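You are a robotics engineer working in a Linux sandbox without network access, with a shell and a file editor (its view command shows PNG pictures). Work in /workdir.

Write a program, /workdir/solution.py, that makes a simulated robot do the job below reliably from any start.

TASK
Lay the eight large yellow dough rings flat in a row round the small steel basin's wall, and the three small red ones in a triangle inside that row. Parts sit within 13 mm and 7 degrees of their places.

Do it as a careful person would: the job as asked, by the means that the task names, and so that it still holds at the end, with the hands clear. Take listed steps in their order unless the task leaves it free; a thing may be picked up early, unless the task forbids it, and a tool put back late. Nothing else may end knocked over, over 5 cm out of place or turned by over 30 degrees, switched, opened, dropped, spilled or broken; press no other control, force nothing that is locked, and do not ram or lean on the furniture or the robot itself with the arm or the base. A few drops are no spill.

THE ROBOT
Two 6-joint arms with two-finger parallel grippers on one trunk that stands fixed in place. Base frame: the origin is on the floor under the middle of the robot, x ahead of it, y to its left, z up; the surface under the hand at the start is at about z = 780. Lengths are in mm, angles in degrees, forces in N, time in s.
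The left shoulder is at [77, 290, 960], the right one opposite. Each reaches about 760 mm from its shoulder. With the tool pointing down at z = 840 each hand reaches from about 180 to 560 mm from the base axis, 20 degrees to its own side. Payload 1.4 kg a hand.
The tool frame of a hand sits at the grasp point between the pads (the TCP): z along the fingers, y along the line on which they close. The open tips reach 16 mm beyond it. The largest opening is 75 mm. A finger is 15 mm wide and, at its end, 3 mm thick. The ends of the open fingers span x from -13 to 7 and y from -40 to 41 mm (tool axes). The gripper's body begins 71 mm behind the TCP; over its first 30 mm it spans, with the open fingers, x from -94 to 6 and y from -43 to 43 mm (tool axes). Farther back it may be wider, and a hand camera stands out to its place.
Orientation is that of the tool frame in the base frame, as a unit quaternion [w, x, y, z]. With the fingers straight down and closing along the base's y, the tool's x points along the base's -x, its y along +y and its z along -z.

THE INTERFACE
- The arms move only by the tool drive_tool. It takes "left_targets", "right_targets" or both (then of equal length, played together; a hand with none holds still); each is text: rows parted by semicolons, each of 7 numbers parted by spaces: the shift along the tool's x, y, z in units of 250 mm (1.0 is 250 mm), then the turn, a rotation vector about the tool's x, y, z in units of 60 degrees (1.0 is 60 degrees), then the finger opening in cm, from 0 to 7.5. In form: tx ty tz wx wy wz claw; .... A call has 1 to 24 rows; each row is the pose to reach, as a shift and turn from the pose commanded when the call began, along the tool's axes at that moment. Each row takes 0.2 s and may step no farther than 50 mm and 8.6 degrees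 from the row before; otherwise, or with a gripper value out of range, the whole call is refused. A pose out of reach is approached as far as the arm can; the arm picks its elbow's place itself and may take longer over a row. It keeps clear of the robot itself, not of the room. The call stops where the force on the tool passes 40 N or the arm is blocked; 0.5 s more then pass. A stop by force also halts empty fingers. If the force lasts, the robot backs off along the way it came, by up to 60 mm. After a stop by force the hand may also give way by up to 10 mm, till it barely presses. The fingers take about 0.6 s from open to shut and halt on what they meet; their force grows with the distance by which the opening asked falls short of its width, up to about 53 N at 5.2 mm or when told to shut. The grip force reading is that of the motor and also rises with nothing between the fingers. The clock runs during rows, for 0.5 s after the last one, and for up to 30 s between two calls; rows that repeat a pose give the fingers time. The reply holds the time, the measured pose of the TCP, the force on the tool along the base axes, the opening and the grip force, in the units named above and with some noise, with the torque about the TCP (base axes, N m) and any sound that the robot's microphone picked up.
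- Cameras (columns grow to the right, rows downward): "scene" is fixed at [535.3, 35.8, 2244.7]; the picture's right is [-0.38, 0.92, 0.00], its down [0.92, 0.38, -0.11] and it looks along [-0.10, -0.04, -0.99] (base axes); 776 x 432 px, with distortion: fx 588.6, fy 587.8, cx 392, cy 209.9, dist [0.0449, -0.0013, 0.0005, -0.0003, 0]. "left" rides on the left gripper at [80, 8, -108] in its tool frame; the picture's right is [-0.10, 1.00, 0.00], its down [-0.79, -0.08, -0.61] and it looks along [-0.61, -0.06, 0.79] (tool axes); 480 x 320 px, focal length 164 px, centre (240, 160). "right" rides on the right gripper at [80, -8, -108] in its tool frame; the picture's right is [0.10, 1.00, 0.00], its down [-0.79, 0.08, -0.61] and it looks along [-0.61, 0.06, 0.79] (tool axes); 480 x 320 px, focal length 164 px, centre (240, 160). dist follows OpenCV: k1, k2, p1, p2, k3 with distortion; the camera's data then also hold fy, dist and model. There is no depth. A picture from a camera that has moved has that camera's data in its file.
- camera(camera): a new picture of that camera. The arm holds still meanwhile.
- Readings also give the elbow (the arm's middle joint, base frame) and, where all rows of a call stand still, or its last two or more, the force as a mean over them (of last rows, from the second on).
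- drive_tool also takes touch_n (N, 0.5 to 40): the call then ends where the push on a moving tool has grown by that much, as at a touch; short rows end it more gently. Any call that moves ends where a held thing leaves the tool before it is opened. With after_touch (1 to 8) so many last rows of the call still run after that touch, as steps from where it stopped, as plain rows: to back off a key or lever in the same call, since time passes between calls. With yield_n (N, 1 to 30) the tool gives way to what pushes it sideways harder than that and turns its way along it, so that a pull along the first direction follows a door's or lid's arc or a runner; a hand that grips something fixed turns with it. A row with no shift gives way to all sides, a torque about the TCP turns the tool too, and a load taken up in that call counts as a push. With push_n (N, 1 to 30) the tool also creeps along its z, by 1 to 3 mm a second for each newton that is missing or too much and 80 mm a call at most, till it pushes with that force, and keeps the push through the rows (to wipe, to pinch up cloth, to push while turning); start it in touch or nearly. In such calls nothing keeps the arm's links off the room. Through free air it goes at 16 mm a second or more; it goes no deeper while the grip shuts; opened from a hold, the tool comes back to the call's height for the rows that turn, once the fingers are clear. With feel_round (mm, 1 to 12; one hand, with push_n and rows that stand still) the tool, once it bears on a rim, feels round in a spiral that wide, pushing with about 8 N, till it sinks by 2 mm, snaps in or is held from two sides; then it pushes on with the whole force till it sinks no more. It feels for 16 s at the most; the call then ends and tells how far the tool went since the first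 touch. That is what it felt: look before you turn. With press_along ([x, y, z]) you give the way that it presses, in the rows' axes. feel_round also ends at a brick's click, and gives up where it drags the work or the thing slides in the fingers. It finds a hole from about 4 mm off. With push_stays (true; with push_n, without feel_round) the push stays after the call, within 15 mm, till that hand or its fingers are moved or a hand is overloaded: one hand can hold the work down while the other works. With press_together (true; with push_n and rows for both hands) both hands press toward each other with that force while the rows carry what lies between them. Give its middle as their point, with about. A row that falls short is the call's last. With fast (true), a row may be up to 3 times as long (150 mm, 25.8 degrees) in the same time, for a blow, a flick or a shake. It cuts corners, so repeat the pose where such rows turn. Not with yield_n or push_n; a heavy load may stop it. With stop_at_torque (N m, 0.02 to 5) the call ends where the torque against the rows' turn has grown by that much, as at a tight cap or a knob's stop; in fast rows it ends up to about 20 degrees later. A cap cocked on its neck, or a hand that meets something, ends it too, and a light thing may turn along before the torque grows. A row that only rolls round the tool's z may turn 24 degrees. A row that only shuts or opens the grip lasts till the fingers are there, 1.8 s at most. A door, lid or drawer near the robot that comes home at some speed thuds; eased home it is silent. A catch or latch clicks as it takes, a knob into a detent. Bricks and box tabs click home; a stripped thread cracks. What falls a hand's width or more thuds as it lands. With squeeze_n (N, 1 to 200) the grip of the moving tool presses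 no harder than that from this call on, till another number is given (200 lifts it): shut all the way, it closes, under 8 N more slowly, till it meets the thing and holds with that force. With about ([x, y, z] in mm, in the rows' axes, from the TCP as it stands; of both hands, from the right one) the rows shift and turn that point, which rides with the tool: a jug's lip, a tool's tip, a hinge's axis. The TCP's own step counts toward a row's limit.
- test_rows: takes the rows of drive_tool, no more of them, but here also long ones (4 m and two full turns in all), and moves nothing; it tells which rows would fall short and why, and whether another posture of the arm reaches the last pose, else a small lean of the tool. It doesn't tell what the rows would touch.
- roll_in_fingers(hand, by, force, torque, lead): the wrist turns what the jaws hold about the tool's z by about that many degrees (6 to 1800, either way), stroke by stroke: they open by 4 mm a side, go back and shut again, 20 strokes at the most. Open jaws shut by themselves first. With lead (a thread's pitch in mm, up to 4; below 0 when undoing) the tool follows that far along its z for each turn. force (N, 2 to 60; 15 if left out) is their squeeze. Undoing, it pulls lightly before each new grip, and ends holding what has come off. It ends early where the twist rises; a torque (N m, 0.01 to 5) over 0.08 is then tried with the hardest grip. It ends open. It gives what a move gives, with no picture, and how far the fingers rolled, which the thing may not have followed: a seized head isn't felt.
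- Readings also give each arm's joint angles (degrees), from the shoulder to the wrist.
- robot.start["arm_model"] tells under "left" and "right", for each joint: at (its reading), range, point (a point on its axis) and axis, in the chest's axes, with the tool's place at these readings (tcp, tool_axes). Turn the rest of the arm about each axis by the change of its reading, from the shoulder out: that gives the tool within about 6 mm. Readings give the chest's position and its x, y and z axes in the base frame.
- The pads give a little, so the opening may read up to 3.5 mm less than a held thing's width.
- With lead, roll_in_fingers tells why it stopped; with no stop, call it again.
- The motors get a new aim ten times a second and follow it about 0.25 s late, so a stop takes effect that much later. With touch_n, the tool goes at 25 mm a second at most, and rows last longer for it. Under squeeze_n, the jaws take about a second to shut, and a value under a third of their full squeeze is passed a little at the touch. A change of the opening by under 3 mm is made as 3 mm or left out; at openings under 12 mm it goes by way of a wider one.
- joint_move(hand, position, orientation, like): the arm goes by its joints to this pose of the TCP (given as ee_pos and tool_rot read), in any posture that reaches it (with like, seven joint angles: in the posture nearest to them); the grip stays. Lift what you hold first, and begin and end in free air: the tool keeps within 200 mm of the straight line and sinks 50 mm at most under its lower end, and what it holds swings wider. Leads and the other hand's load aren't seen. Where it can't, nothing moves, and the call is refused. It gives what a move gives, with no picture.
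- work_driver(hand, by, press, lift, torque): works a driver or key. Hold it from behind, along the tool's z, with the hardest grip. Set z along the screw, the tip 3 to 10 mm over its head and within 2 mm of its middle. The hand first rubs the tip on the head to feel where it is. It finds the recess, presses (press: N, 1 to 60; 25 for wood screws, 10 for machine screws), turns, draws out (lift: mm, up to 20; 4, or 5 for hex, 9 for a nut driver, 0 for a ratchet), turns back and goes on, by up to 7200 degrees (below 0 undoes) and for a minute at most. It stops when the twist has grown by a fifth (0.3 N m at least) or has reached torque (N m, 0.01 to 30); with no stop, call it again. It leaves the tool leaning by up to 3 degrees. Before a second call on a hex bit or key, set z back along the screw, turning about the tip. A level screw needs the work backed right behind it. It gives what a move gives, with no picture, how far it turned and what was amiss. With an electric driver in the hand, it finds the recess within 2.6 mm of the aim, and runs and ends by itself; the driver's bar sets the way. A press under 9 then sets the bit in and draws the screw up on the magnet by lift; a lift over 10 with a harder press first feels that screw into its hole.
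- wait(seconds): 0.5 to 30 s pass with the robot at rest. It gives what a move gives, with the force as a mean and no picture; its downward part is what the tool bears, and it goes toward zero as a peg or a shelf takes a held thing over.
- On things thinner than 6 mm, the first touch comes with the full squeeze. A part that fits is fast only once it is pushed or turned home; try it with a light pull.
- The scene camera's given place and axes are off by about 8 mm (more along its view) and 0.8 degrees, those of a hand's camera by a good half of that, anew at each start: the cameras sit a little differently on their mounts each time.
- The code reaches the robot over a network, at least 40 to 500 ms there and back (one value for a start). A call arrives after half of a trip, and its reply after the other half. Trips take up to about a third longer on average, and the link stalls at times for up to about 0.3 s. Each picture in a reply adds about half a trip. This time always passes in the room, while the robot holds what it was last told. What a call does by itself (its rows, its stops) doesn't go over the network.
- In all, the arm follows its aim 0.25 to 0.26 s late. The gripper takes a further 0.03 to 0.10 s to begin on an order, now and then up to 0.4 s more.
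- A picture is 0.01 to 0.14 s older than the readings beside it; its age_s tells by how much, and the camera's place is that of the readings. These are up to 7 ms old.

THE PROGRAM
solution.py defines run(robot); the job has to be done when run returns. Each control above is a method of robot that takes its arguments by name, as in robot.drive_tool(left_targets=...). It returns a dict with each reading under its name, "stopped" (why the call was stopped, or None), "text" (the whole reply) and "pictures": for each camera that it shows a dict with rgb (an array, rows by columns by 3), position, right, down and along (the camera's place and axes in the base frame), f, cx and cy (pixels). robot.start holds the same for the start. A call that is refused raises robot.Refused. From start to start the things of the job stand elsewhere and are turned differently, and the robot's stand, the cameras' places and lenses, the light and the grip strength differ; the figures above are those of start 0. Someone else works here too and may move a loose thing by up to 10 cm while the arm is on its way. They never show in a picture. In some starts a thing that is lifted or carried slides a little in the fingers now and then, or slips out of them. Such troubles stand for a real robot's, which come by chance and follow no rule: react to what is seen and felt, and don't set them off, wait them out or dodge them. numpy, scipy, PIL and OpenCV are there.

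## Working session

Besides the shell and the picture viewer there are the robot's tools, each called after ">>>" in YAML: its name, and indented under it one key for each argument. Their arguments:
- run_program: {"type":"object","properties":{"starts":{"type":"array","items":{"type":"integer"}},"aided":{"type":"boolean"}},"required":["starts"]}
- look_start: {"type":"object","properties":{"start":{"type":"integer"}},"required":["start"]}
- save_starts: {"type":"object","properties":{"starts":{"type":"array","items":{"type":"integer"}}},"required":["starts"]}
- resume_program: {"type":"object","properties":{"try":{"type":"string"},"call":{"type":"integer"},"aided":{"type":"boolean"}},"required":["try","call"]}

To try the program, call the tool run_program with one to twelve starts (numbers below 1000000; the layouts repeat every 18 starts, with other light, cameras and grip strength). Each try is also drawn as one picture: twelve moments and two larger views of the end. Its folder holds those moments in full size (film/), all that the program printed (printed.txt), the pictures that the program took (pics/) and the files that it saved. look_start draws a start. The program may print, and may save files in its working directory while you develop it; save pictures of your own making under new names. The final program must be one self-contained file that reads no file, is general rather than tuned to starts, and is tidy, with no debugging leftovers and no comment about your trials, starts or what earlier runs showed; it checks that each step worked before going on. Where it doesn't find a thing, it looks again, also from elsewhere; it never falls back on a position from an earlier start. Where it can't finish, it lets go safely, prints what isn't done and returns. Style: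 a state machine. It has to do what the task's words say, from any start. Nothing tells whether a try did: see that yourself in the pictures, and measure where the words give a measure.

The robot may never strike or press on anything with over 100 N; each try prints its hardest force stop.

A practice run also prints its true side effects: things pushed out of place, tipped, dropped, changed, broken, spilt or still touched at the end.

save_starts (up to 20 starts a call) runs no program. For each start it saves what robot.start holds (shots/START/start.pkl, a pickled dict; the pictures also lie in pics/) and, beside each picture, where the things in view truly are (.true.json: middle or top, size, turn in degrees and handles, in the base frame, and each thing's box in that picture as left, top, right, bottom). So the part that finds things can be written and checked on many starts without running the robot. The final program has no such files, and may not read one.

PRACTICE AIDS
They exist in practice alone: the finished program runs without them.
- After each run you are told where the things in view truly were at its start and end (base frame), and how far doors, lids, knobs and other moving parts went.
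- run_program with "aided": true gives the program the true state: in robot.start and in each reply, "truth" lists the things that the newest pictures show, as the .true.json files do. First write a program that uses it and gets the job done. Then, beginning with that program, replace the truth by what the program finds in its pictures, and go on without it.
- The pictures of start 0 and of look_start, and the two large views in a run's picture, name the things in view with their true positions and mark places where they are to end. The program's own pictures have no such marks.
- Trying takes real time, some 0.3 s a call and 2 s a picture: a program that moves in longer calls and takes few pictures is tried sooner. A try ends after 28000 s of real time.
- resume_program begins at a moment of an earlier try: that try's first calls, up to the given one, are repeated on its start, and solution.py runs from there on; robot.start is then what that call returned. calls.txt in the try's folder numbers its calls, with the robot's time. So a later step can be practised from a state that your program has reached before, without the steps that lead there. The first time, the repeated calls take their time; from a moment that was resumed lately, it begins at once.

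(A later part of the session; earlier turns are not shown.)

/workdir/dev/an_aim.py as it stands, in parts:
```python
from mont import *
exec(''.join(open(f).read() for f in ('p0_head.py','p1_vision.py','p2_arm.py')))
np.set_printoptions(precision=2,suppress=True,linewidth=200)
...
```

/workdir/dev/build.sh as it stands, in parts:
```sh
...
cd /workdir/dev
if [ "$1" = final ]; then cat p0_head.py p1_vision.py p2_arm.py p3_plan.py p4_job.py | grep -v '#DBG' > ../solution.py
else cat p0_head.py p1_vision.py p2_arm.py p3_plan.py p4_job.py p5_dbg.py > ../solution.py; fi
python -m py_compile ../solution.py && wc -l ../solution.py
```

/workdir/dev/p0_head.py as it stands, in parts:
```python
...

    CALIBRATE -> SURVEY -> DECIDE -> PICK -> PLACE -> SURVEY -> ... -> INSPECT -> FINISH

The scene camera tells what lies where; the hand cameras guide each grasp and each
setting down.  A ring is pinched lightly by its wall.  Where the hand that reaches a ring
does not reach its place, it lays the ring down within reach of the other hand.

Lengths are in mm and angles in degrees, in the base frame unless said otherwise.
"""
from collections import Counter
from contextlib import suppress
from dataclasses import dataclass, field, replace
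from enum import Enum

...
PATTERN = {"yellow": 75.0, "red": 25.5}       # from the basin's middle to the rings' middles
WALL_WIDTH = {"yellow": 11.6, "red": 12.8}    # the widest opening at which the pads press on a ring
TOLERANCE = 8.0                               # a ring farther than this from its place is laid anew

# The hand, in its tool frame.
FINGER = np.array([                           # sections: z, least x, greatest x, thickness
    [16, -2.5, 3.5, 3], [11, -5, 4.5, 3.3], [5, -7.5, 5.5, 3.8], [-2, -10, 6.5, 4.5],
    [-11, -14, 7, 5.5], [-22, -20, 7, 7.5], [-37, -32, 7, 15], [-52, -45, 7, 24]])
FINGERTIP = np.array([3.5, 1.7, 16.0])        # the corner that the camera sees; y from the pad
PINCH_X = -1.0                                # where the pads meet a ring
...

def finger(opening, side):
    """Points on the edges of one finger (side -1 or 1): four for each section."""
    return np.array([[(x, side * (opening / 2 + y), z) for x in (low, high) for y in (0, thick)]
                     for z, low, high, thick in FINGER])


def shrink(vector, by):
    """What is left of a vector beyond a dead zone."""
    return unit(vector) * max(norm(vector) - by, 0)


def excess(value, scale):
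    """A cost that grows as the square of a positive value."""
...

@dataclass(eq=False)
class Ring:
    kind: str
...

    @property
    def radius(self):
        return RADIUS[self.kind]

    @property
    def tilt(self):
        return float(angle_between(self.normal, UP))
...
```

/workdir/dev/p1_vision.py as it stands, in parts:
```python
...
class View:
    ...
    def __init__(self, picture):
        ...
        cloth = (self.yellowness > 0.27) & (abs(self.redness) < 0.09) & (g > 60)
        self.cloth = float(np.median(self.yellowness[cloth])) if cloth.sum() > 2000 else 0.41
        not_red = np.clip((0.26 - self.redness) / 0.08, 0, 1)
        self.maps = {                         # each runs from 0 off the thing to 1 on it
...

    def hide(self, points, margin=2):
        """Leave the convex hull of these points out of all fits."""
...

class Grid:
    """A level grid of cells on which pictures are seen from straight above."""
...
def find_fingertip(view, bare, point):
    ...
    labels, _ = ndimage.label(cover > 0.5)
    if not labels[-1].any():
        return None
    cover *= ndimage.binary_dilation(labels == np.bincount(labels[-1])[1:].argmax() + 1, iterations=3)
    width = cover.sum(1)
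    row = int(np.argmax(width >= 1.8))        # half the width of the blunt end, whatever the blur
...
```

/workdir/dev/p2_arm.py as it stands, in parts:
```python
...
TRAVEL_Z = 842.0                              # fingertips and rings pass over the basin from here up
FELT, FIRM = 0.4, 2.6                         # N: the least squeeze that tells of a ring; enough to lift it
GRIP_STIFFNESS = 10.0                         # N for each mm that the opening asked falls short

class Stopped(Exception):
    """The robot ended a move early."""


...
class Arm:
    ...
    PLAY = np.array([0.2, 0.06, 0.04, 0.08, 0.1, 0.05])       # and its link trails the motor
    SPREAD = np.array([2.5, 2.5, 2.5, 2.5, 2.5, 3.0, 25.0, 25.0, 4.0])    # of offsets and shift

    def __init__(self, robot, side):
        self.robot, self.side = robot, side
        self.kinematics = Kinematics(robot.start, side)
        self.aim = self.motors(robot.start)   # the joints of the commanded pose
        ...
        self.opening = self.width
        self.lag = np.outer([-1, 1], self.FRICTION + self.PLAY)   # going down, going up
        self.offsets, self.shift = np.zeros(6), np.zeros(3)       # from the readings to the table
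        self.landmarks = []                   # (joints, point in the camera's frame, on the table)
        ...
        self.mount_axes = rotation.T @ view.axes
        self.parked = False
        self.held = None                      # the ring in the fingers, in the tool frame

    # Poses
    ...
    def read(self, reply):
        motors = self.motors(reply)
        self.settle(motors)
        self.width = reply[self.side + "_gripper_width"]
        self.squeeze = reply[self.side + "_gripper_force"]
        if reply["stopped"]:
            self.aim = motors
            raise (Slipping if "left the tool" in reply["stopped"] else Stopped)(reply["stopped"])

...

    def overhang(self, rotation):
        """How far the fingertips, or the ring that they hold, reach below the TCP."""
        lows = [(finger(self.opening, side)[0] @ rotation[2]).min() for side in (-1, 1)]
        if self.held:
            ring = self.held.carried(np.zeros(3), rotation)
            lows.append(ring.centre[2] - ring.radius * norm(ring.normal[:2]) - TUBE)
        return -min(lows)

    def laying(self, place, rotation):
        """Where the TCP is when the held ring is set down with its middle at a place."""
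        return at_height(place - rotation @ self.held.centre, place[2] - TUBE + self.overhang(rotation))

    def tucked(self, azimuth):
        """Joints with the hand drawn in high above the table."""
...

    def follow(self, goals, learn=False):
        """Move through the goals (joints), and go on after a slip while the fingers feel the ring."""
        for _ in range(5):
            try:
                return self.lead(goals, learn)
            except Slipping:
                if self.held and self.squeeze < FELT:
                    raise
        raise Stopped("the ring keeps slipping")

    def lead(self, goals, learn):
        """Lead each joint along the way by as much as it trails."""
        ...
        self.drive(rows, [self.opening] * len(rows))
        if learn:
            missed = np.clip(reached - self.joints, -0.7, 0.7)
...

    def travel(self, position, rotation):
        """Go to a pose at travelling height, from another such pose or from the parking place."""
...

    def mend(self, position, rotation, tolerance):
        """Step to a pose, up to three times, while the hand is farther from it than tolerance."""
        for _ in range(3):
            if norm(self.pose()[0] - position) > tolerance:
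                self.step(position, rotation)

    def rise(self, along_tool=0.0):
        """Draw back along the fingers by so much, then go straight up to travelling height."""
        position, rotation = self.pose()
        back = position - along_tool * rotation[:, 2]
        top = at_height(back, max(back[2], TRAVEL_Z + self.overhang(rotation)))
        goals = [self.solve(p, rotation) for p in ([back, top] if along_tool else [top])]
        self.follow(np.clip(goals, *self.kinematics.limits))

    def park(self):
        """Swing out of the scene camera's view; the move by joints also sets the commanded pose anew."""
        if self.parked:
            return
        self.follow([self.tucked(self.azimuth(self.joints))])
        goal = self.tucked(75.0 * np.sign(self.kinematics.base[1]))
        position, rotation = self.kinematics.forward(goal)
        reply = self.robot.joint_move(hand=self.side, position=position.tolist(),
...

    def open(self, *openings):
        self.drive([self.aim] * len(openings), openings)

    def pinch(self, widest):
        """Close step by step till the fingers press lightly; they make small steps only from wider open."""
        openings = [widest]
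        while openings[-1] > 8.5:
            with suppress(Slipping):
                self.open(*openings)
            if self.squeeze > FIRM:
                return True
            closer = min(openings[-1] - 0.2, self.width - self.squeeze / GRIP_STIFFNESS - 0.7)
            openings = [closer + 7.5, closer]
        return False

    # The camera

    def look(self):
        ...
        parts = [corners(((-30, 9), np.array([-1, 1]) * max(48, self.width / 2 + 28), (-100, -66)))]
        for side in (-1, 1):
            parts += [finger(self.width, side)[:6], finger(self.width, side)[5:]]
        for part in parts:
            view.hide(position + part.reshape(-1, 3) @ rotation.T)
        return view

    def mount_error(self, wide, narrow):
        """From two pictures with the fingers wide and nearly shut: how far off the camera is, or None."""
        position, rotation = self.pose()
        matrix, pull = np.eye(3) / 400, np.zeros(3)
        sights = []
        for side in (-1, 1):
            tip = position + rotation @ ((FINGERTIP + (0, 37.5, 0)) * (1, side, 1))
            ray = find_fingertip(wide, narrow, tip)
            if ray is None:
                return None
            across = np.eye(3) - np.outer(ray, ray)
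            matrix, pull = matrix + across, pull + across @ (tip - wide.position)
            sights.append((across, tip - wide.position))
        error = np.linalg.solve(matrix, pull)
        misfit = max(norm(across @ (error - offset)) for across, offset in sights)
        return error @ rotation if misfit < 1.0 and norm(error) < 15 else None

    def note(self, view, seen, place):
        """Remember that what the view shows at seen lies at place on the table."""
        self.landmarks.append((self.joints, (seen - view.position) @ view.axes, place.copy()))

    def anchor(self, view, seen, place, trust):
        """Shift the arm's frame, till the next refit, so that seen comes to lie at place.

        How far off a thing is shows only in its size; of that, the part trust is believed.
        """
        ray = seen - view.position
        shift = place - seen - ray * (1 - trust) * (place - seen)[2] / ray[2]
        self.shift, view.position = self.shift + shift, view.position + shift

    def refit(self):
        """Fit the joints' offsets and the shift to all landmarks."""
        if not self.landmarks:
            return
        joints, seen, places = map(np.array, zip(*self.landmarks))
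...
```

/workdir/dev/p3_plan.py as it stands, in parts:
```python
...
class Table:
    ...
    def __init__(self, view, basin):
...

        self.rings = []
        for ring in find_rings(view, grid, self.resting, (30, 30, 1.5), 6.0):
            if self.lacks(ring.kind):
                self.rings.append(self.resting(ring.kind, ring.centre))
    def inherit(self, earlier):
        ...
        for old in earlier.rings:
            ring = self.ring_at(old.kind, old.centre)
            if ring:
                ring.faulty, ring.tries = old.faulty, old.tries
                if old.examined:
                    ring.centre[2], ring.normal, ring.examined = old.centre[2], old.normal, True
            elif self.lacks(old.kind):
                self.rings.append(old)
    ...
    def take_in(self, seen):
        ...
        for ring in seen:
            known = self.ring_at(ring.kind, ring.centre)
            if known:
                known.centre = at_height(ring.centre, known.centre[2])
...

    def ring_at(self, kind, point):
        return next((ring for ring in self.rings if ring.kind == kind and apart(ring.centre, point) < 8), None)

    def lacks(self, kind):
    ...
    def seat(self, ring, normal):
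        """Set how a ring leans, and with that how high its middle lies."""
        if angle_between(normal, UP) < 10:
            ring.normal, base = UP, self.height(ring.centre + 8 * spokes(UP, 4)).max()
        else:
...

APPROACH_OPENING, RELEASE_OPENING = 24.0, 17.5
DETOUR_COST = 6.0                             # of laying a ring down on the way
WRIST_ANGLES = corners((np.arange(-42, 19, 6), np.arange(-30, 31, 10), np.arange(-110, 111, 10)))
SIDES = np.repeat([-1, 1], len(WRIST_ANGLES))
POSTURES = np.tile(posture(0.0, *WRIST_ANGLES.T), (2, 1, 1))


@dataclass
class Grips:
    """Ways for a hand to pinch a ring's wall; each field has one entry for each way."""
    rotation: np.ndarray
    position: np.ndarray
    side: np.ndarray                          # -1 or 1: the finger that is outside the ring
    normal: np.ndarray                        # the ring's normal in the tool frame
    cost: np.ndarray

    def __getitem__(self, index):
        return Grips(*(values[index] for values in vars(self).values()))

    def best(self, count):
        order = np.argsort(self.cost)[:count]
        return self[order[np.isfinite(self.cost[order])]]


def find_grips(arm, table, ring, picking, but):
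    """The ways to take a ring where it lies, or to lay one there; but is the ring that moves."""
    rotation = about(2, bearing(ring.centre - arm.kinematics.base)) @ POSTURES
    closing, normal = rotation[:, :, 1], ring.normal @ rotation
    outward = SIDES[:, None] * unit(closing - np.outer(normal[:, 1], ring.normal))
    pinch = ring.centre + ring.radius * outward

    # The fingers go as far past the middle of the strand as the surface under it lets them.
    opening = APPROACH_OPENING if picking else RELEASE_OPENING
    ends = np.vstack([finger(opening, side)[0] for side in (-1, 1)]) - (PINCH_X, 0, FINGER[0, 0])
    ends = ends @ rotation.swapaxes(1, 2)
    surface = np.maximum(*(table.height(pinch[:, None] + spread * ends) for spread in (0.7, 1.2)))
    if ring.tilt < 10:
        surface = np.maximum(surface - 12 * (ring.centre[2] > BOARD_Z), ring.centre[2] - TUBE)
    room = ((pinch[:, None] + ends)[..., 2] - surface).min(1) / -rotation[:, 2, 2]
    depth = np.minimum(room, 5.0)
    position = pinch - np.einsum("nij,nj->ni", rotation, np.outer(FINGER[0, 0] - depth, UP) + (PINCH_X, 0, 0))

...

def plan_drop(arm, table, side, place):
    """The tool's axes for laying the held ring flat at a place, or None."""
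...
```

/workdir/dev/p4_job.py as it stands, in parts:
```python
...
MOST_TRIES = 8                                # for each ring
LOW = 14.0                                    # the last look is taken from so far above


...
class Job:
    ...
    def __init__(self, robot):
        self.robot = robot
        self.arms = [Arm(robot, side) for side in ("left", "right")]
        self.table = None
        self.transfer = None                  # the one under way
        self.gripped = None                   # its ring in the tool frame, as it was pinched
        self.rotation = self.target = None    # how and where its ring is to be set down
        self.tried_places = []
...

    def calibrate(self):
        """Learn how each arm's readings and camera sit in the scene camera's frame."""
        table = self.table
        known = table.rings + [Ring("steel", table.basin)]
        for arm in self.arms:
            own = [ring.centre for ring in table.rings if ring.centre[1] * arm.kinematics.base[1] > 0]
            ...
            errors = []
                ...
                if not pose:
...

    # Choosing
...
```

View /tmp/m0.png

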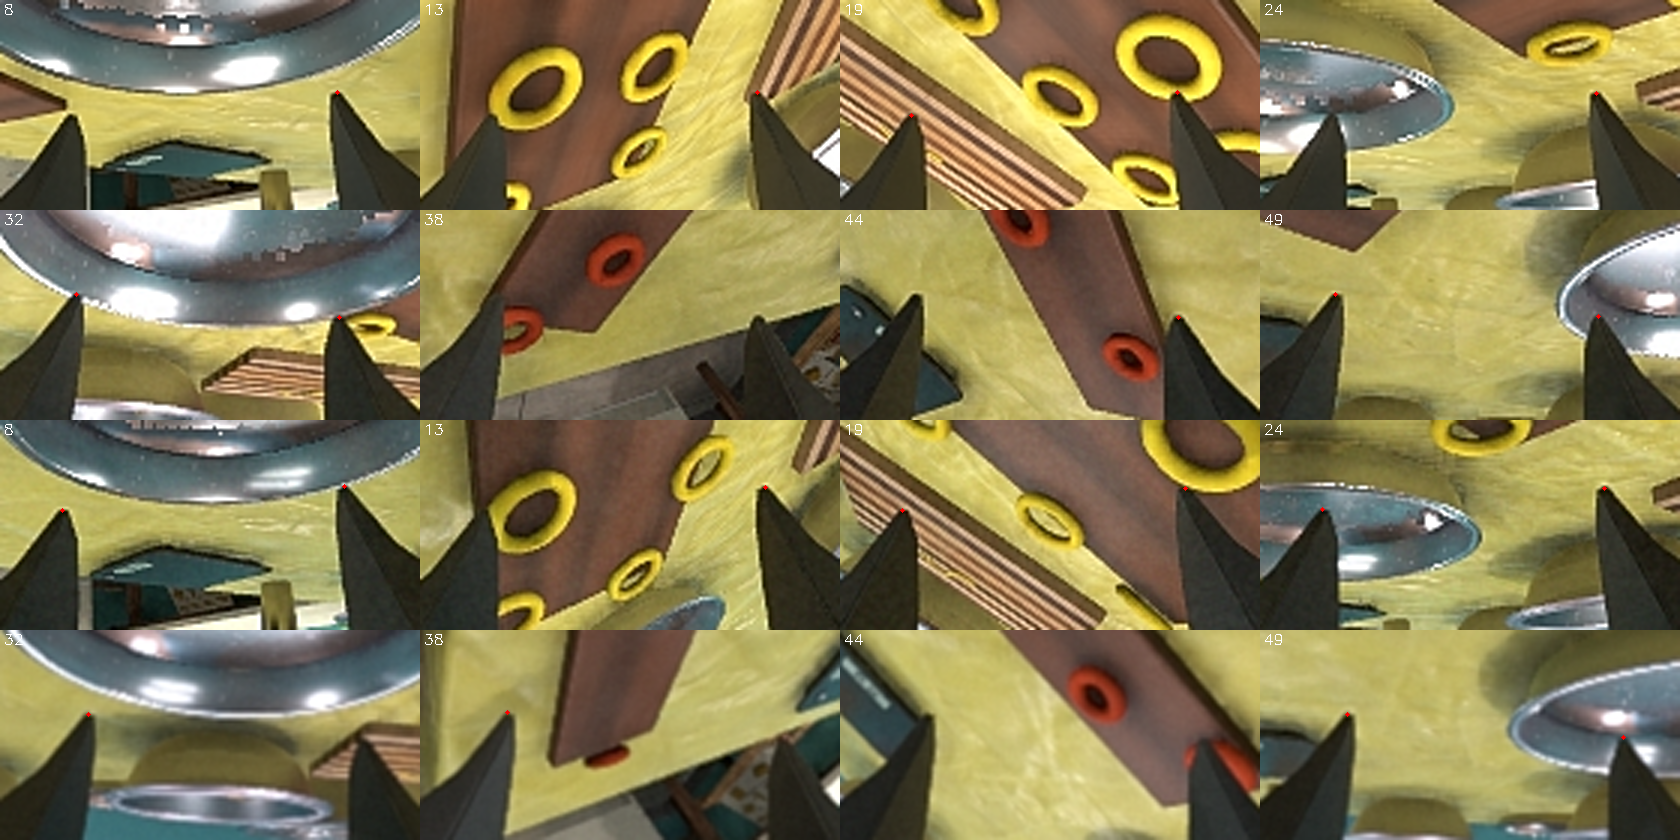

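```bash
cd /workdir/dev; mkdir -p old/wall; cp p?_*.py old/wall/; python - <<'E'
import re
def sub(f,a,b,n=1):
    s=open(f).read(); assert s.count(a)>=1,(f,a); assert n!=1 or s.count(a)==1,(f,a,s.count(a)); open(f,'w').write(s.replace(a,b))
def between(f,a,b,new):
    s=open(f).read(); i=s.index(a); j=s.index(b,i) if b else len(s); open(f,'w').write(s[:i]+new+s[j:])

f='p0_head.py'
sub(f,'''    CALIBRATE -> SURVEY -> DECIDE -> PICK -> PLACE -> SURVEY -> ... -> INSPECT -> FINISH
''','''    SURVEY -> CALIBRATE -> SURVEY -> DECIDE -> APPROACH -> GRASP -> CARRY -> LAY -> INSPECT
           -> SURVEY -> DECIDE -> ... -> INSPECT -> SURVEY -> DECIDE -> FINISH

SEARCH looks for rings that the scene camera doesn't show, and RECOVER follows any stop.
''')
sub(f,'''setting down.  A ring is pinched lightly by its wall.  Where the hand that reaches a ring
does not reach its place, it lays the ring down within reach of the other hand.
''','''setting down.  A ring is held across its width, too lightly to dent it.  Where the hand
that reaches a ring does not reach its place, it lays it down within reach of the other.
''')
sub(f,'import Counter\nfrom contextlib import suppress\n','import Counter\nfrom contextlib import suppress\nfrom copy import copy\n')
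sub(f,'WALL_WIDTH = {"yellow": 11.6, "red": 12.8}    # the widest opening at which the pads press on a ring\n',
      'GRIP = {"yellow": 47.0, "red": 33.0}          # the opening that holds a ring with about 1.5 N\n')
between(f,'FINGER = np.array([','FINGERTIP =','''TIP_Z = 16.0
FINGER_Z = np.r_[TIP_Z:-25:-4, -32, -42, -52]                 # where a finger's sections are taken
FINGER_BACK = np.minimum(-2.5 - 1.05 * (TIP_Z - FINGER_Z), -5)
FINGER_FRONT = np.minimum(5 + 0.4 * (TIP_Z - FINGER_Z), 7)
FINGER_THICKNESS = np.interp(FINGER_Z, [-52, -37, -22, -11, 16], [24, 15, 7.5, 5.5, 3])
''')
sub(f,'[3.5, 1.7, 16.0])        #','[3.5, 1.7, TIP_Z])       #')
between(f,'def finger(','def shrink','''def finger(opening, side):
    """Points round one finger (side -1 or 1): six for each section, from the tip up."""
    x = np.repeat(np.linspace(FINGER_BACK, FINGER_FRONT, 3, axis=1), 2, axis=1)
    y = side * (opening / 2 + np.outer(FINGER_THICKNESS, [0, 1] * 3))
    return np.stack(np.broadcast_arrays(x, y, FINGER_Z[:, None]), -1)


def fingertips(opening):
    return np.vstack([finger(opening, side)[0] for side in (-1, 1)])


''')
sub(f,'''    @property
    def tilt(self):''','''    @property
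    def width(self):
        return 2 * (self.radius + TUBE)

    @property
    def tilt(self):''')

f='p1_vision.py'
sub(f,'''        self.cloth = float(np.median(self.yellowness[cloth])) if cloth.sum() > 2000 else 0.41
''','''        self.cloth, self.cloth_chroma = 0.41, 85.0
        if cloth.sum() > 2000:
            self.cloth, self.cloth_chroma = np.median(self.yellowness[cloth]), np.median((g - b)[cloth])
''')
between(f,'    def hide(self','class Grid','''    def hull(self, points, margin):
        """The pixels in the convex hull of these points, and within a margin round it."""
        mask = np.zeros(self.rgb.shape[:2], np.uint8)
        pixels = np.clip(self.project(points.reshape(-1, 3)), -5000, 5000)
        cv2.fillConvexPoly(mask, cv2.convexHull(np.int32(np.round(pixels))), 1)
        return cv2.dilate(mask, np.ones((2 * margin + 1,) * 2, np.uint8)) > 0

    def hide(self, points, margin=2):
        """Leave the hull of these points out of all fits."""
        hidden = self.hull(points, margin)
        for image in self.maps.values():
            image[hidden] = np.nan

    def allow_for_glare(self, rim):
        """Inside the basin, where glare makes them pale, tell the rings by any strong colour."""
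        inside = self.hull(rim + (RIM_RADIUS - 8) * spokes(UP, 36), 0)
        r, g, b = self.rgb.transpose(2, 0, 1)
        for kind, chroma in (("yellow", g - b - np.maximum(r - g - 30, 0)), ("red", r - g)):
            strong = np.clip((chroma / self.cloth_chroma - 0.4) / 0.4, 0, 1)
            self.maps[kind] = np.maximum(self.maps[kind], inside * strong)

    def unsquashed(self, centre, axis, ratio):
        """The view in which a thing that is squashed along an axis has its own shape again."""
        squash = np.eye(3) + (ratio - 1) * np.outer(axis, axis)
        view = copy(self)
        view.position, view.axes = centre + np.linalg.solve(squash, self.position - centre), squash @ self.axes
        return view


''')
sub(f,'''    if not labels[-1].any():
        return None
    cover *= ndimage.binary_dilation(labels == np.bincount(labels[-1])[1:].argmax() + 1, iterations=3)
''','''    if not labels[-12:].any():
        return None
    cover *= ndimage.binary_dilation(labels == np.bincount(labels[-12:].ravel())[1:].argmax() + 1, iterations=3)
''')

f='p2_arm.py'
between(f,'FELT, FIRM =','\n\nclass Stopped','''FELT = 0.6                                    # N: the least squeeze that tells of a ring
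STROKE = 3.3                                  # a longer stroke of the fingers overshoots
''')
sub(f,'''    def __init__(self, robot, side):
        self.robot, self.side = robot, side
''','''    def __init__(self, robot, side, arms):
        self.robot, self.side, self.arms = robot, side, arms
''')
sub(f,'''        self.parked = False
        self.held = None                      # the ring in the fingers, in the tool frame
''','''        self.tip_rays = {-1: [], 1: []}       # from the camera to each fingertip, in the tool frame
        self.parked = False
        self.gripped = self.held = None       # the ring in the tool frame: as taken, and as last seen
''')
sub(f,'''        motors = self.motors(reply)
        self.settle(motors)
        self.width''','''        self.settle(self.motors(reply))
        self.width''')
sub(f,'''        if reply["stopped"]:
            self.aim = motors
''','''        if reply["stopped"]:                  # then both arms are told to stay where they are
            for arm in self.arms:
                arm.aim = arm.motors(reply)
''')
sub(f,'''        self.lag = np.outer([-1, 1], self.FRICTION + self.PLAY)   # going down, going up
''','''        self.lag = self.LAG.copy()
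''')
sub(f,'''    SPREAD = np.array''','''    LAG = np.outer([-1, 1], FRICTION + PLAY)                  # going down, going up
    SPREAD = np.array''')
between(f,'    def overhang(self','    def tucked','''    def overhang(self, rotation):
        """How far the fingertips, or the ring that they hold, reach below the TCP."""
        lowest = (fingertips(self.opening) @ rotation[2]).min()
        if self.held:
            ring = self.held.carried(np.zeros(3), rotation)
            lowest = min(lowest, ring.centre[2] - ring.radius * norm(ring.normal[:2]) - TUBE)
        return -lowest

    def over(self, place, rotation, gap):
        """Where the TCP is when the held ring hangs over a place, with this gap under all."""
        return at_height(place - rotation @ self.held.centre, place[2] - TUBE + gap + self.overhang(rotation))

''')
between(f,'    def follow(self','    def lead(','''    def follow(self, goals, learn=False):
        """Move through the goals (joints); whether a slip was real is left to the next look."""
        for _ in range(8):
            with suppress(Slipping):
                return self.lead(goals, learn)
        raise Stopped("the ring keeps slipping")

''')
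between(f,'        if learn:','    def travel','''        missed = reached - self.joints
        if learn and abs(missed).max() < 1.2:                 # else something was in the way
            self.lag += 0.45 * np.clip(missed, -0.7, 0.7) * np.array([way < 0, way > 0])
            self.lag = np.clip(self.lag, self.LAG - 0.7, self.LAG + 0.7)

''')
between(f,'    def mend(self','    def park','''    def mend(self, position, rotation, tolerance):
        """Step to a pose, up to twice, while the hand is farther from it sideways than tolerance."""
        for _ in range(2):
            if apart(self.pose()[0], position) > tolerance:
                self.step(position, rotation)

    def touch_down(self, position, rotation):
        """Lower the hand at a pose till a surface holds it back; returns how far above the pose."""
        for beyond in (2.5, 5.5, 8.5):
            short = self.step(position - beyond * UP, rotation, touching=True)[2]
            if short > 1.3:
                break
        return short - beyond

    def rise(self):
        """Go straight up to travelling height."""
        position, rotation = self.pose()
        top = at_height(position, max(position[2], TRAVEL_Z + self.overhang(rotation)))
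        self.follow([np.clip(self.solve(top, rotation), *self.kinematics.limits)])

''')
between(f,'    def open(self','    # The camera','''    def open(self, *openings):
        with suppress(Slipping):
            self.drive([self.aim] * len(openings), openings)

    def take(self, ring):
        """Close on a ring (in the tool frame) in short strokes, so as not to dent it."""
        for strokes in (3, 2, 1, 0):
            self.open(GRIP[ring.kind] + strokes * STROKE)
        self.gripped = self.held = ring

    def let_go(self, opening):
        self.gripped = self.held = None
        self.open(opening, opening)
        self.rise()

''')
between(f,'        for side in (-1, 1):\n            parts +=','    def note(','''        for side in (-1, 1):
            parts += [finger(self.width, side)[:11], finger(self.width, side)[10:]]
        for part in parts:
            view.hide(position + part @ rotation.T)
        return view

    def check_held(self, view):
        """See how the ring now sits in the fingers, and mask it; tells whether it is seen or felt."""
        position, rotation = self.pose()
        guess = self.gripped.carried(position, rotation)
        round_again = view.unsquashed(guess.centre, rotation[:, 1], self.width / (guess.width + 0.6))
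        seen = locate_ring(round_again, guess, 7.5, (4, 4, 2), 10.0)
        dbg_held(self, self.gripped, seen)  #DBG
        found = seen is not None and seen.quality > 0.6 and norm(seen.centre - guess.centre) < 16
        if found:
            seen = seen.in_tool(position, rotation)
            shift, ray = seen.centre - self.gripped.centre, unit(seen.centre - self.mount)
            along = ray * (shift @ ray)       # this shows only in the ring's size
            pivot = shrink(np.cross(self.gripped.normal, seen.normal) * (0, 1, 0), np.radians(5))
            self.held = Ring(seen.kind, seen.centre - along + shrink(along, 2), turn(pivot) @ self.gripped.normal)
        ring = self.held.carried(position, rotation)
        view.hide(ring.centre + ring.width / 2 * spokes(ring.normal, 16), 4)
        return found or self.squeeze > FELT

    @staticmethod
    def wide_tip(side):
        return (FINGERTIP + (0, 37.5, 0)) * (1, side, 1)

    def sight_fingertips(self, wide):
        """Find the fingertips in a picture taken wide open, against one taken nearly shut."""
        self.open(12.0, 12.0)
        narrow = self.look()
        position, rotation = self.pose()
        for side, rays in self.tip_rays.items():
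            ray = find_fingertip(wide, narrow, position + rotation @ self.wide_tip(side))
            if ray is not None:
                rays.append(ray @ rotation)

    def fit_mount(self):
        """Place the camera on the hand where the rays to both fingertips meet."""
        matrix, pull = np.eye(3) / 400, self.given_mount / 400
        for side, rays in self.tip_rays.items():
            if rays:
                ray = unit(np.median(rays, 0))
                across = np.eye(3) - np.outer(ray, ray)
                matrix, pull = matrix + across, pull + across @ self.wide_tip(side)
        self.mount = np.linalg.solve(matrix, pull)

    def knows_fingertips(self):
        """Whether most sightings of each fingertip, and at least two, agree."""
        return all(rays and np.sum(angle_between(unit(np.median(rays, 0)), np.array(rays)) < 0.2) >= 2
                   for rays in self.tip_rays.values())

''')

f='p3_plan.py'
sub(f,'''        self.rings = []
        for ring in find_rings(''','''        self.rings = []
        view.allow_for_glare(basin)
        for ring in find_rings(''')
sub(f,'''            ring = self.ring_at(old.kind, old.centre)
            if ring:
                ring.faulty, ring.tries = old.faulty, old.tries
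                if old.examined:
                    ring.centre[2], ring.normal, ring.examined = old.centre[2], old.normal, True
''','''            ring = self.ring_at(old.kind, old.centre, 18)
            if ring:
                ring.tries = max(ring.tries, old.tries)
                if old.examined and apart(ring.centre, old.centre) < 8:
                    ring.centre[2], ring.normal = old.centre[2], old.normal
                    ring.examined, ring.faulty = True, old.faulty
''')
sub(f,'''            known = self.ring_at(ring.kind, ring.centre)
''','''            known = self.ring_at(ring.kind, ring.centre, 12)
''')
sub(f,'''    def ring_at(self, kind, point):
        return next((ring for ring in self.rings if ring.kind == kind and apart(ring.centre, point) < 8), None)
''','''    def ring_at(self, kind, point, within):
        return next((ring for ring in self.rings if ring.kind == kind and apart(ring.centre, point) < within), None)
''')
sub(f,'''        if angle_between(normal, UP) < 10:
            ring.normal, base''','''        by_edge = abs(self.grid.look_up(self.off_board, ring.centre)) < ring.width / 2 + 4
        propped = by_edge or self.gaps(ring.kind, ring.centre, ring).min() < 0
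        if angle_between(normal, UP) < 10 or not propped:
            ring.normal, base''')
between(f,'APPROACH_OPENING, RELEASE_OPENING','@dataclass\nclass Transfer','''DETOUR_COST = 6.0                             # of laying a ring down on the way
CLOSING, SLANT, _ = corners((np.arange(0, 360, 6), np.arange(-45, 46, 5), [0])).T
POSTURES = about(2, CLOSING) @ about(1, SLANT) @ DOWNWARD     # all with the fingertips level


@dataclass
class Grips:
    """Ways for a hand to hold a ring across its width; each field has one entry for each way."""
    rotation: np.ndarray
    position: np.ndarray
    normal: np.ndarray                        # the ring's normal in the tool frame
    cost: np.ndarray

    def __getitem__(self, index):
        return Grips(*(values[index] for values in vars(self).values()))

    def best(self, count):
        order = np.argsort(self.cost)[:count]
        return self[order[np.isfinite(self.cost[order])]]


def approach_opening(table, ring):
    return ring.width + (8 if table.holds(ring.centre) else 16)


def find_grips(arm, table, ring, picking, but, pinch_x=PINCH_X):
    """The ways to take a ring where it lies, or to lay one there; but is the ring that moves."""
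    rotation = turn(unit(np.cross(UP, ring.normal)) * np.radians(ring.tilt)) @ POSTURES
    opening = approach_opening(table, ring) if picking else GRIP[ring.kind] + 3

    # The fingers go as far past the middle of the strand as the surface under them lets them.
    ends = np.vstack([fingertips(opening), fingertips(GRIP[ring.kind])]) - (pinch_x, 0, TIP_Z)
    ends = ring.centre + ends @ rotation.swapaxes(1, 2)
    surface = np.maximum(table.height(ends), ring.centre[2] - TUBE if ring.tilt < 10 else TABLE_Z)
    depth = np.minimum((ends[..., 2] - surface).min(1) / np.maximum(-rotation[:, 2, 2], 0.1), 6.0)
    position = ring.centre - rotation[:, :, 0] * pinch_x - rotation[:, :, 2] * (TIP_Z - depth)[:, None]

    normal = ring.normal @ rotation
    cost = excess(angle_between(-rotation[:, :, 2], UP), 30)
    if picking:
        cost += excess(abs(SLANT), 35) + excess(4 - depth, 2)
        cost += excess(angle_between(normal, unit(arm.mount - FINGERTIP)) - 45, 14)
    cost[depth < (0.5 if picking else -3)] = np.inf
    above = position + (TRAVEL_Z + TUBE - ring.centre[2]) * UP
    cost += np.maximum(arm.strain(position, rotation), arm.strain(above, rotation))
    grips = Grips(rotation, position, normal, cost).best(600)

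    hand = np.vstack([finger(opening, -1).reshape(-1, 3), finger(opening, 1).reshape(-1, 3),
                      corners(BODY), corners(CAMERA), corners(WRIST)])
    points = grips.position[:, None] + hand @ grips.rotation.swapaxes(1, 2)
    tips, upper = points[:, hand[:, 2] > -10], points[:, hand[:, 2] < -10]
    clear = (upper[..., 2] - table.height(upper)).min(1)
    if apart(ring.centre, table.basin) < RIM_RADIUS + 150:
        clear = np.minimum(clear, table.wall_distance(points).min(1))
    for other in table.rings:
        if other is not but and apart(other.centre, ring.centre) < 100:
            clear = np.minimum(clear, other.distance(tips).min(1))
    over_others = table.grid.look_up(table.others, points[:, ::4]).sum(1)
    grips.cost += np.where(clear > 0, excess(7 - clear, 2.5), np.inf) + np.sqrt(4 * over_others)
    return grips.best(300)


def pair_up(picks, drops):
    """The cheapest pick for any of the drops, and that cost; a ring keeps its slant in the fingers."""
    if not len(picks.cost) or not len(drops.cost):
        return None, np.inf
    slant = np.degrees(np.arccos(np.clip(picks.normal @ drops.normal.T, -1, 1)))
    cost = picks.cost[:, None] + drops.cost + np.where(slant < 42, excess(slant, 12), np.inf)
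    best = np.argmin(cost.min(1))
    return picks[best], cost[best].min()


''')
between(f,'def plan_drop(',None,'''def plan_drop(arm, table, place):
    """The tool's axes for laying the held ring flat at a place, or None."""
    drops = find_grips(arm, table, Ring(arm.held.kind, place), False, None, arm.held.centre[0])
    drops.cost += excess(angle_between(drops.normal, arm.held.normal), 12)
    return next(iter(drops.best(1).rotation), None)


def viewpoint(arm, table, point, roll, distance=270.0):
    """A pose from which the hand camera sees a point just beyond the fingers, or None."""
    pitch, yaw, turned = corners((np.arange(-40, 21, 5), np.arange(-30, 31, 10), roll + np.arange(-60, 61, 20))).T
    rotation = posture(bearing(point - arm.kinematics.base), pitch, yaw, turned)
    sight = arm.mount + distance * arm.mount_axes @ unit(np.array([0, -0.27, 1]))
    position = point - rotation @ sight
    slant = angle_between(rotation @ (arm.mount - sight), UP)
    cost = arm.strain(position, rotation) + excess(slant, 20) + excess(abs(turned - roll), 25) + excess(abs(yaw), 25)
    lowest = position[:, 2] + (rotation[:, 2] @ fingertips(75.0).T).min(1)
    cost[(lowest < TRAVEL_Z) | (apart(position, arm.kinematics.base) < 200)] = np.inf
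    if table:
        hand = position[:, None] + np.vstack([corners(BODY), corners(CAMERA)]) @ rotation.swapaxes(1, 2)
        cost += table.grid.look_up(table.others, hand).sum(1)
    best = np.argmin(cost)
    return (position[best], rotation[best]) if np.isfinite(cost[best]) else None
''')

f='p4_job.py'
sub(f,'''        self.arms = [Arm(robot, side) for side in ("left", "right")]
''','''        self.arms = []
        self.arms += [Arm(robot, side, self.arms) for side in ("left", "right")]
''')
sub(f,'''        self.gripped = None                   # its ring in the tool frame, as it was pinched
''','')
between(f,'    def calibrate(self','    # Choosing','''    def calibrate(self):
        """Learn how each arm's readings and camera sit in the scene camera's frame."""
        table = self.table
        known = table.rings + [Ring("steel", table.basin)]
        for arm in self.arms:
            own = [ring.centre for ring in table.rings if ring.centre[1] * arm.kinematics.base[1] > 0]
            middle = np.mean(own, 0) if own else at_height(arm.kinematics.base + (380, 0, 0), BOARD_Z)
            between = (middle + table.basin) / 2
            aims = (table.basin, 0), (middle, -60), (middle, 60), (between, 0), (between, -50), (between, 50)
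            for count, (point, roll) in enumerate(aims):
                pose = viewpoint(arm, table, point, roll)
                if not pose or (count >= 4 and arm.knows_fingertips()):
                    continue
                if arm.opening < 75.0:
                    arm.open(75.0, 75.0)
                arm.travel(*pose)
                view, grid = arm.look(), Grid(point - 230, point + 230)
                if not arm.knows_fingertips():
                    arm.sight_fingertips(view)
                seen = find_rings(view, grid, table.resting, (30, 30, 30), 15.0)
                rim = find_basin(view, grid, (30, 30, 30))
                pairs = match(seen + ([] if rim is None else [Ring("steel", rim)]), known)
                for a, b in pairs:
                    arm.note(view, a.centre, b.centre)
                arm.fit_mount()
                arm.refit()
                dbg(arm.side, "seen", len(seen), "rim", rim, "pairs", len(pairs), "tips", [len(r) for r in arm.tip_rays.values()], "mount", arm.mount - arm.given_mount, "offsets", arm.offsets, arm.shift)  #DBG
            arm.park()
        self.calibrated = True
        return State.SURVEY

    def look(self, arm):
        """A hand camera's picture, and the middle of the basin's rim if it is seen near its known place."""
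        view, basin, rim = arm.look(), self.table.basin, None
        if apart(view.position, basin) < 260:
            rim = locate_basin(view, basin, 10.0, (6, 6, 3))
        if rim is None or apart(rim, basin) > 18:
            return view, None
        view.allow_for_glare(rim)
        return view, rim

''')
between(f,'    def approach(self','    # Checking','''    def approach(self):
        """Hover over the ring and see how it lies; plan anew where that is not as was thought."""
        arm, ring = self.transfer.arm, self.transfer.ring
        ring.tries += 1
        arm.open(approach_opening(self.table, ring))
        for _ in range(4):
            grip, normal, height = self.transfer.grip, ring.normal, ring.centre[2]
            arm.hover(grip.position, grip.rotation)
            view, _ = self.look(arm)
            seen = locate_ring(view, ring, 15.0, (10, 10, 5))
            dbg_seen("hover", arm, ring, seen)  #DBG
            if seen is None:
                self.table.rings.remove(ring)
                break
            self.table.seat(ring, seen.normal)
            arm.note(view, seen.centre, ring.centre)
            arm.anchor(view, seen.centre, ring.centre, 0.7)
            ring.sightings = [(view, ring.centre)] + seen.sightings[1:]
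            if angle_between(normal, ring.normal) < 6 and abs(height - ring.centre[2]) < 2:
                return State.GRASP
            self.transfer = plan_transfer([arm], self.table, [ring], self.transfer.place)
            if not self.transfer:
                break
            dbg_transfer(self.transfer, None)  #DBG
        return State.SURVEY

    def grasp(self):
        """Lower the fingers on both sides of the ring, close them lightly and lift it."""
        arm, ring, grip = self.transfer.arm, self.transfer.ring, self.transfer.grip
        low = grip.position - LOW * grip.rotation[:, 2]
        arm.step(low, grip.rotation)
        view, _ = self.look(arm)
        seen = locate_ring(view, ring, 7.5, (5, 5, 3), 8.0)
        dbg_seen("low", arm, ring, seen)  #DBG
        if seen:
            arm.anchor(view, seen.centre, ring.centre, 0.4)
            arm.mend(low, grip.rotation, 3.0)
            if ring.tilt < 10:
                short = arm.touch_down(grip.position, grip.rotation)
            else:
                short = arm.step(grip.position - UP, grip.rotation, touching=True)[2]
            dbg("  down %.1f" % short, (arm.pose()[0] - grip.position) @ grip.rotation)  #DBG
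            if short < 7:                     # else a finger stands on something
                arm.take(ring.in_tool(grip.position, grip.rotation))
                self.table.rings.remove(ring)
                self.tried_places, self.verified = [], False
                arm.refit()
                arm.rise()
                if arm.check_held(self.look(arm)[0]):
                    return State.CARRY
                self.table.rings.append(replace(ring, examined=False))
        arm.let_go(approach_opening(self.table, ring))
        return State.SURVEY

    # Setting down

    def carry(self):
        """Bring the ring over its place."""
        arm, place = self.transfer.arm, self.transfer.place
        self.rotation = plan_drop(arm, self.table, place)
        if self.rotation is not None:
            dbg_drop(arm, self.table, place, self.rotation)  #DBG
            arm.hover(arm.over(place, self.rotation, 0), self.rotation)
            if self.line_up():
                return State.LAY
        return self.divert()

    def line_up(self):
        """Look at the place and its neighbours, and choose the very point; tells whether all is well."""
        arm, place, table = self.transfer.arm, self.transfer.place, self.table
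        view, rim = self.look(arm)
        if not arm.check_held(view):
            raise Stopped("the ring is no longer in the fingers")
        if table.holds(place):
            dbg("  rim", None if rim is None else rim - table.basin)  #DBG
            if rim is None:
                return False
            arm.note(view, rim, table.basin)
            arm.anchor(view, rim, table.basin, 0.7)
        seen = find_rings(view, Grid(place - 100, place + 100), table.resting, (6, 6, 1.5), 5.0)
        dbg_neighbours(table, seen)  #DBG
        table.take_in(seen)
        self.target, gap = table.roomiest(arm.held.kind, place)
        dbg("  target", self.target - place, "gap %.1f" % gap)  #DBG
        return gap > -4

    def divert(self):
        """The place can't be used: head for a spare spot on a board instead."""
        transfer, table = self.transfer, self.table
        self.tried_places.append(transfer.place)
        spots = [spot for spot in table.spare_spots(transfer.ring.kind) if not table.holds(spot)
                 and all(apart(spot, tried) > 30 for tried in self.tried_places)]
        if not spots:
            self.put_back()
            return State.SURVEY
        transfer.place = min(spots, key=lambda spot: apart(spot, transfer.ring.centre))
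        transfer.arm.refit()
        return State.CARRY

    def lay(self):
        """Lower the ring, look once more, set it down and let go."""
        arm, rotation = self.transfer.arm, self.rotation
        arm.step(arm.over(self.target, rotation, LOW), rotation)
        if not self.line_up():
            arm.rise()
            return self.divert()
        arm.mend(arm.over(self.target, rotation, LOW), rotation, 2.0)
        position = arm.over(self.target, rotation, 0)
        position[2] = self.target[2] - TUBE - (fingertips(arm.opening) @ rotation[2]).min()
        short = arm.touch_down(position, rotation)
        dbg("  laid %.1f" % short, arm.pose()[0] - position)  #DBG
        self.table.rings.append(Ring(arm.held.kind, self.target, tries=self.transfer.ring.tries))
        arm.let_go(arm.held.width + RELEASE)
        return State.INSPECT if self.table.holds(self.target) else State.SURVEY

    def put_back(self):
        """Set the held ring down where it was taken from."""
        arm, grip = self.transfer.arm, self.transfer.grip
        arm.refit()
        arm.hover(grip.position, grip.rotation)
        arm.step(grip.position + 3 * UP, grip.rotation, touching=True)
        arm.let_go(arm.held.width + RELEASE)

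''')
sub(f,'''LOW = 14.0                                    # the last look is taken from so far above
''','''LOW = 15.0                                    # the last look is taken from so far above
RELEASE = 4.0                                 # the fingers open so much wider than a ring
''')
between(f,'    def basin_views','    def inspect','''    def basin_views(self, arm, point):
        """Looks at a point in the basin: from where the hand is, if it is there, then from two sides."""
        if not arm.parked:
            yield self.look(arm)
        for roll in (-60, 60):
            pose = viewpoint(arm, self.table, at_height(point, FLOOR_Z), roll, 235.0)
            if pose:
                arm.travel(*pose)
                yield self.look(arm)

''')
sub(f,'''        for count, view in enumerate(self.basin_views(arm)):
            rim = locate_basin(view, table.basin, 10.0, (6, 6, 3))
''','''        for view, rim in self.basin_views(arm, middle):
''')
sub(f,'''            if arm.held and self.see_held(arm.look()):
                arm.rise()
                return self.divert()
            if not arm.parked:
                arm.held = None
                arm.open(max(arm.opening, RELEASE_OPENING))
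                arm.rise()
''','''            if arm.held and arm.check_held(self.look(arm)[0]):
                arm.rise()
                return self.divert()
            if not arm.parked:
                arm.let_go(arm.held.width + RELEASE if arm.held else arm.opening)
''')
sub(f,'''            min(crowding, key=lambda entry: entry[0])[1].faulty = True
''','''            ring = min(crowding, key=lambda entry: entry[0])[1]
            ring.faulty = ring.examined = True
''')

f='p5_dbg.py'
sub(f,'"side", t.grip.side, ','"slant %.0f" % np.degrees(np.arcsin(t.grip.normal[0])), ')
sub(f,'k = t.ring_at(r.kind, r.centre)','k = t.ring_at(r.kind, r.centre, 12)')
sub(f,'''                    if t and t.count(";") < 2 and float(t.split()[-1]) < 1.4 and "job" in _L and _L["job"].calibrated:''','''                    if t and t.count(";") < 1 and float(t.split()[-1]) < 5.2 and "job" in _L and _L["job"].calibrated:''')
sub(f,'def dbg_seen(','''def dbg_drop(arm, t, place, R):
    j = arm.solve(arm.over(place, R, 0), R); w = (arm.kinematics.gearing @ j + arm.kinematics.zero)[3:]
    dbg("  drop wrist", w, "closing vs radial %.0f" % ((bearing(R[:, 1]) - bearing(place - t.basin) + 90) % 180 - 90), "back vs inward %.0f" % angle_between(unit(at_height(R[:, 0], 0)), unit(at_height(place - t.basin, 0))), "ring tilt %.0f" % arm.held.carried(np.zeros(3), R).tilt, "clear wall %.1f rings %.1f" % _clear(arm, t, place, R))

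def _clear(arm, t, place, R):
    p = arm.over(place, R, 0); pts = p + np.vstack([finger(GRIP[arm.held.kind], s).reshape(-1, 3) for s in (-1, 1)]) @ R.T
    return t.wall_distance(pts).min(), min([r.distance(pts).min() for r in t.rings] + [99])

def dbg_seen(''')
sub(f,'LIMIT = 1000','LIMIT = 1500')
E
cat > t_plan.py <<'E'
from mont import *
import json,time,types
exec(''.join(open(f).read() for f in ('p0_head.py','p1_vision.py','p2_arm.py','p3_plan.py','p4_job.py','p5_dbg.py')))
np.set_printoptions(precision=0,suppress=True,linewidth=170)
dbg=dbg_transfer=lambda *a:None
for s in map(int,sys.argv[1:]):
    st=pickle.load(open(f'/workdir/shots/{s}/start.pkl','rb'));T=json.load(open(f'/workdir/shots/{s}/pics/000_scene.true.json'))['things']
    st.setdefault('stopped',None)
    job=Job(types.SimpleNamespace(start=st))
    v=View(st['pictures']['scene']);b=find_basin(v,Grid(*WORKSPACE),(30,30,1.5));t=job.table=Table(v,at_height(b,RIM_Z))
    off=at_height(b-[x for x in T if 'basin' in x['name']][0]['centre'],0)
    for a in job.arms: a.shift=off.copy()
    for x in T:
        if 'dough ring' in x['name'] and apart(np.array([r.centre for r in t.rings]),np.array(x['centre'])+off).min()>25:
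            t.rings.append(t.resting('red' if 'red' in x['name'] else 'yellow',np.array(x['centre'])+off))
    out=[];t0=time.time()
    for k in range(30):
        if job.decide() is not State.APPROACH: break
        tr=job.transfer;arm=tr.arm;tr.ring.tries+=1
        arm.held=tr.ring.in_tool(tr.grip.position,tr.grip.rotation);t.rings.remove(tr.ring);arm.opening=GRIP[tr.ring.kind]
        R=plan_drop(arm,t,tr.place)
        sl=arm.held.carried(np.zeros(3),R).tilt if R is not None else -1
        final=apart(t.places(tr.ring.kind),tr.place).min()<1
        out.append('%s%s%.0f%s%s'%(arm.side[0].upper() if final else arm.side[0],'' if final else ('b' if t.holds(tr.place) else 'w'),tr.cost,'' if sl<12 and sl>=0 else '(s%d)'%sl,'[%.0f,%.0f]'%_clear(arm,t,tr.place,R) if R is not None and min(_clear(arm,t,tr.place,R))<4 else ''))
        t.rings.append(Ring(tr.ring.kind,tr.place,tries=tr.ring.tries));arm.held=None
    vp=[viewpoint(a,t,t.basin,0) is not None for a in job.arms]
    print(s,b[:2]-off[:2],'placed',sum(map(t.is_placed,t.rings)),'%.0fs'%(time.time()-t0),vp,' '.join(out),flush=True)
E
export OMP_NUM_THREADS=1; (python t_plan.py 0 1 2 3 4 5 6 7 8 > /tmp/a.txt 2>&1 & python t_plan.py 9 10 11 12 13 14 15 16 17 > /tmp/b.txt 2>&1; wait); cat /tmp/a.txt /tmp/b.txt
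```

```text
0 [ 547. -106.] placed 11 4s [True, True] R3 R5 L10(s19) lw7 R3 L6 lw8 R4 L3 R14[4,4] R1 R1 R2
1 [638. -56.] placed 9 22s [True, True] R9(s19) lw16 R12 L15(s19)[4,75] lw11 R7 L5(s14) L9(s14) R7(s19) R4(s14) R10(s20)
2 [ 559. -148.] placed 11 4s [True, True] R3 R5 R6 lw7 R3 lw9 R5 lw6 R2 L3 L14[2,4] R1 R0 R3
3 [ 439. -159.] placed 11 3s [True, True] R3 R5 L5 lw6 R2 L1 L7(s14) L1 L14[2,7] R0 R0 R0
4 [ 390. -143.] placed 11 2s [True, True] R0 R0 R1 R2 L0 R4 L0 L3 R0 R2 R2
5 [455. -65.] placed 11 2s [True, True] R1 L6(s14) L4 L4 L0 L3 L0 L3 R0 R0 R1
6 [376. -44.] placed 11 6s [True, True] L0 L1 L0 L3 L8 R10 L9 L13[6,4] R0 R0 R1
7 [ 466. -108.] placed 11 2s [True, True] R4 R7 L5 L7(s14) L3 L7 L0 R15[3,4] R0 R1 R1
8 [ 565. -131.] placed 11 3s [True, True] R4(s14) R5 R6 lw8 R4 lw9 R5 lw8 R4 L3 L11[2,4] R2 R1 R3
9 [ 552. -143.] placed 11 6s [True, True] R3 R7 R8 lw8 R4 lw9 R5 lw10 R6 L3 lw9 R3 R1 R0 R1
10 [ 501. -150.] placed 11 4s [True, True] R1 R3 R3 lw6 R2 L3 lw6 R2 L4 L8 R0 R0 R0
11 [492. -59.] placed 11 3s [True, True] R2 L8(s14)[12,4] L4 L6(s14) L1 L5 L0 L3 R0 R0 R3
12 [ 577. -163.] placed 11 5s [True, True] R4(s14) R6 R8 lw8 R4 lw9 R5 lw8 R4 L5(s14) lw10 R3 R2 R1 R2
13 [398.  -1.] placed 11 6s [True, True] L0 L1 L0 L2 L10 L13 L12 L16 R0 R1 R1
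14 [449. -52.] placed 11 1s [True, True] R1 L4(s14) L3 L4 L0 L3 L0 L7[3,4] R0 R1 R2
15 [ 497. -150.] placed 11 3s [True, True] R1 R1 R2 R5 L3 lw6 R2 L2 L6 R0 R0 R1
16 [ 460. -150.] placed 11 2s [True, True] R0 R1 R3 R5 L1 L6(s14) L1 L13[3,7] R0 R1 R1
17 [ 360. -150.] placed 11 5s [True, True] R0 R2 R1 L2 L4 L3 R9 R15[4,4] R0 R10 R20
```

```bash
cd /workdir/dev; cat > x_red.py <<'E'

import os
LIMIT = 420
if os.getcwd().endswith("start5"):
    COUNT = {"red": 3, "yellow": 8}
    _seq = [[43, 39.7, 36.4, 33.1], [44.6, 41.3, 38, 34.7, 31.4], [43, 39.7, 36.3, 33, 29.7]]
    _take = Arm.take
    def take(self, ring):
        if ring.kind != "red" or not _seq: return _take(self, ring)
        for o in _seq.pop(0):
            self.open(o)
            if self.squeeze > 3.5 and o < 34: break
        self.gripped = self.held = ring
    Arm.take = take
E
./build.sh; cat x_red.py >> ../solution.py
```

```text
1632 ../solution.py
```

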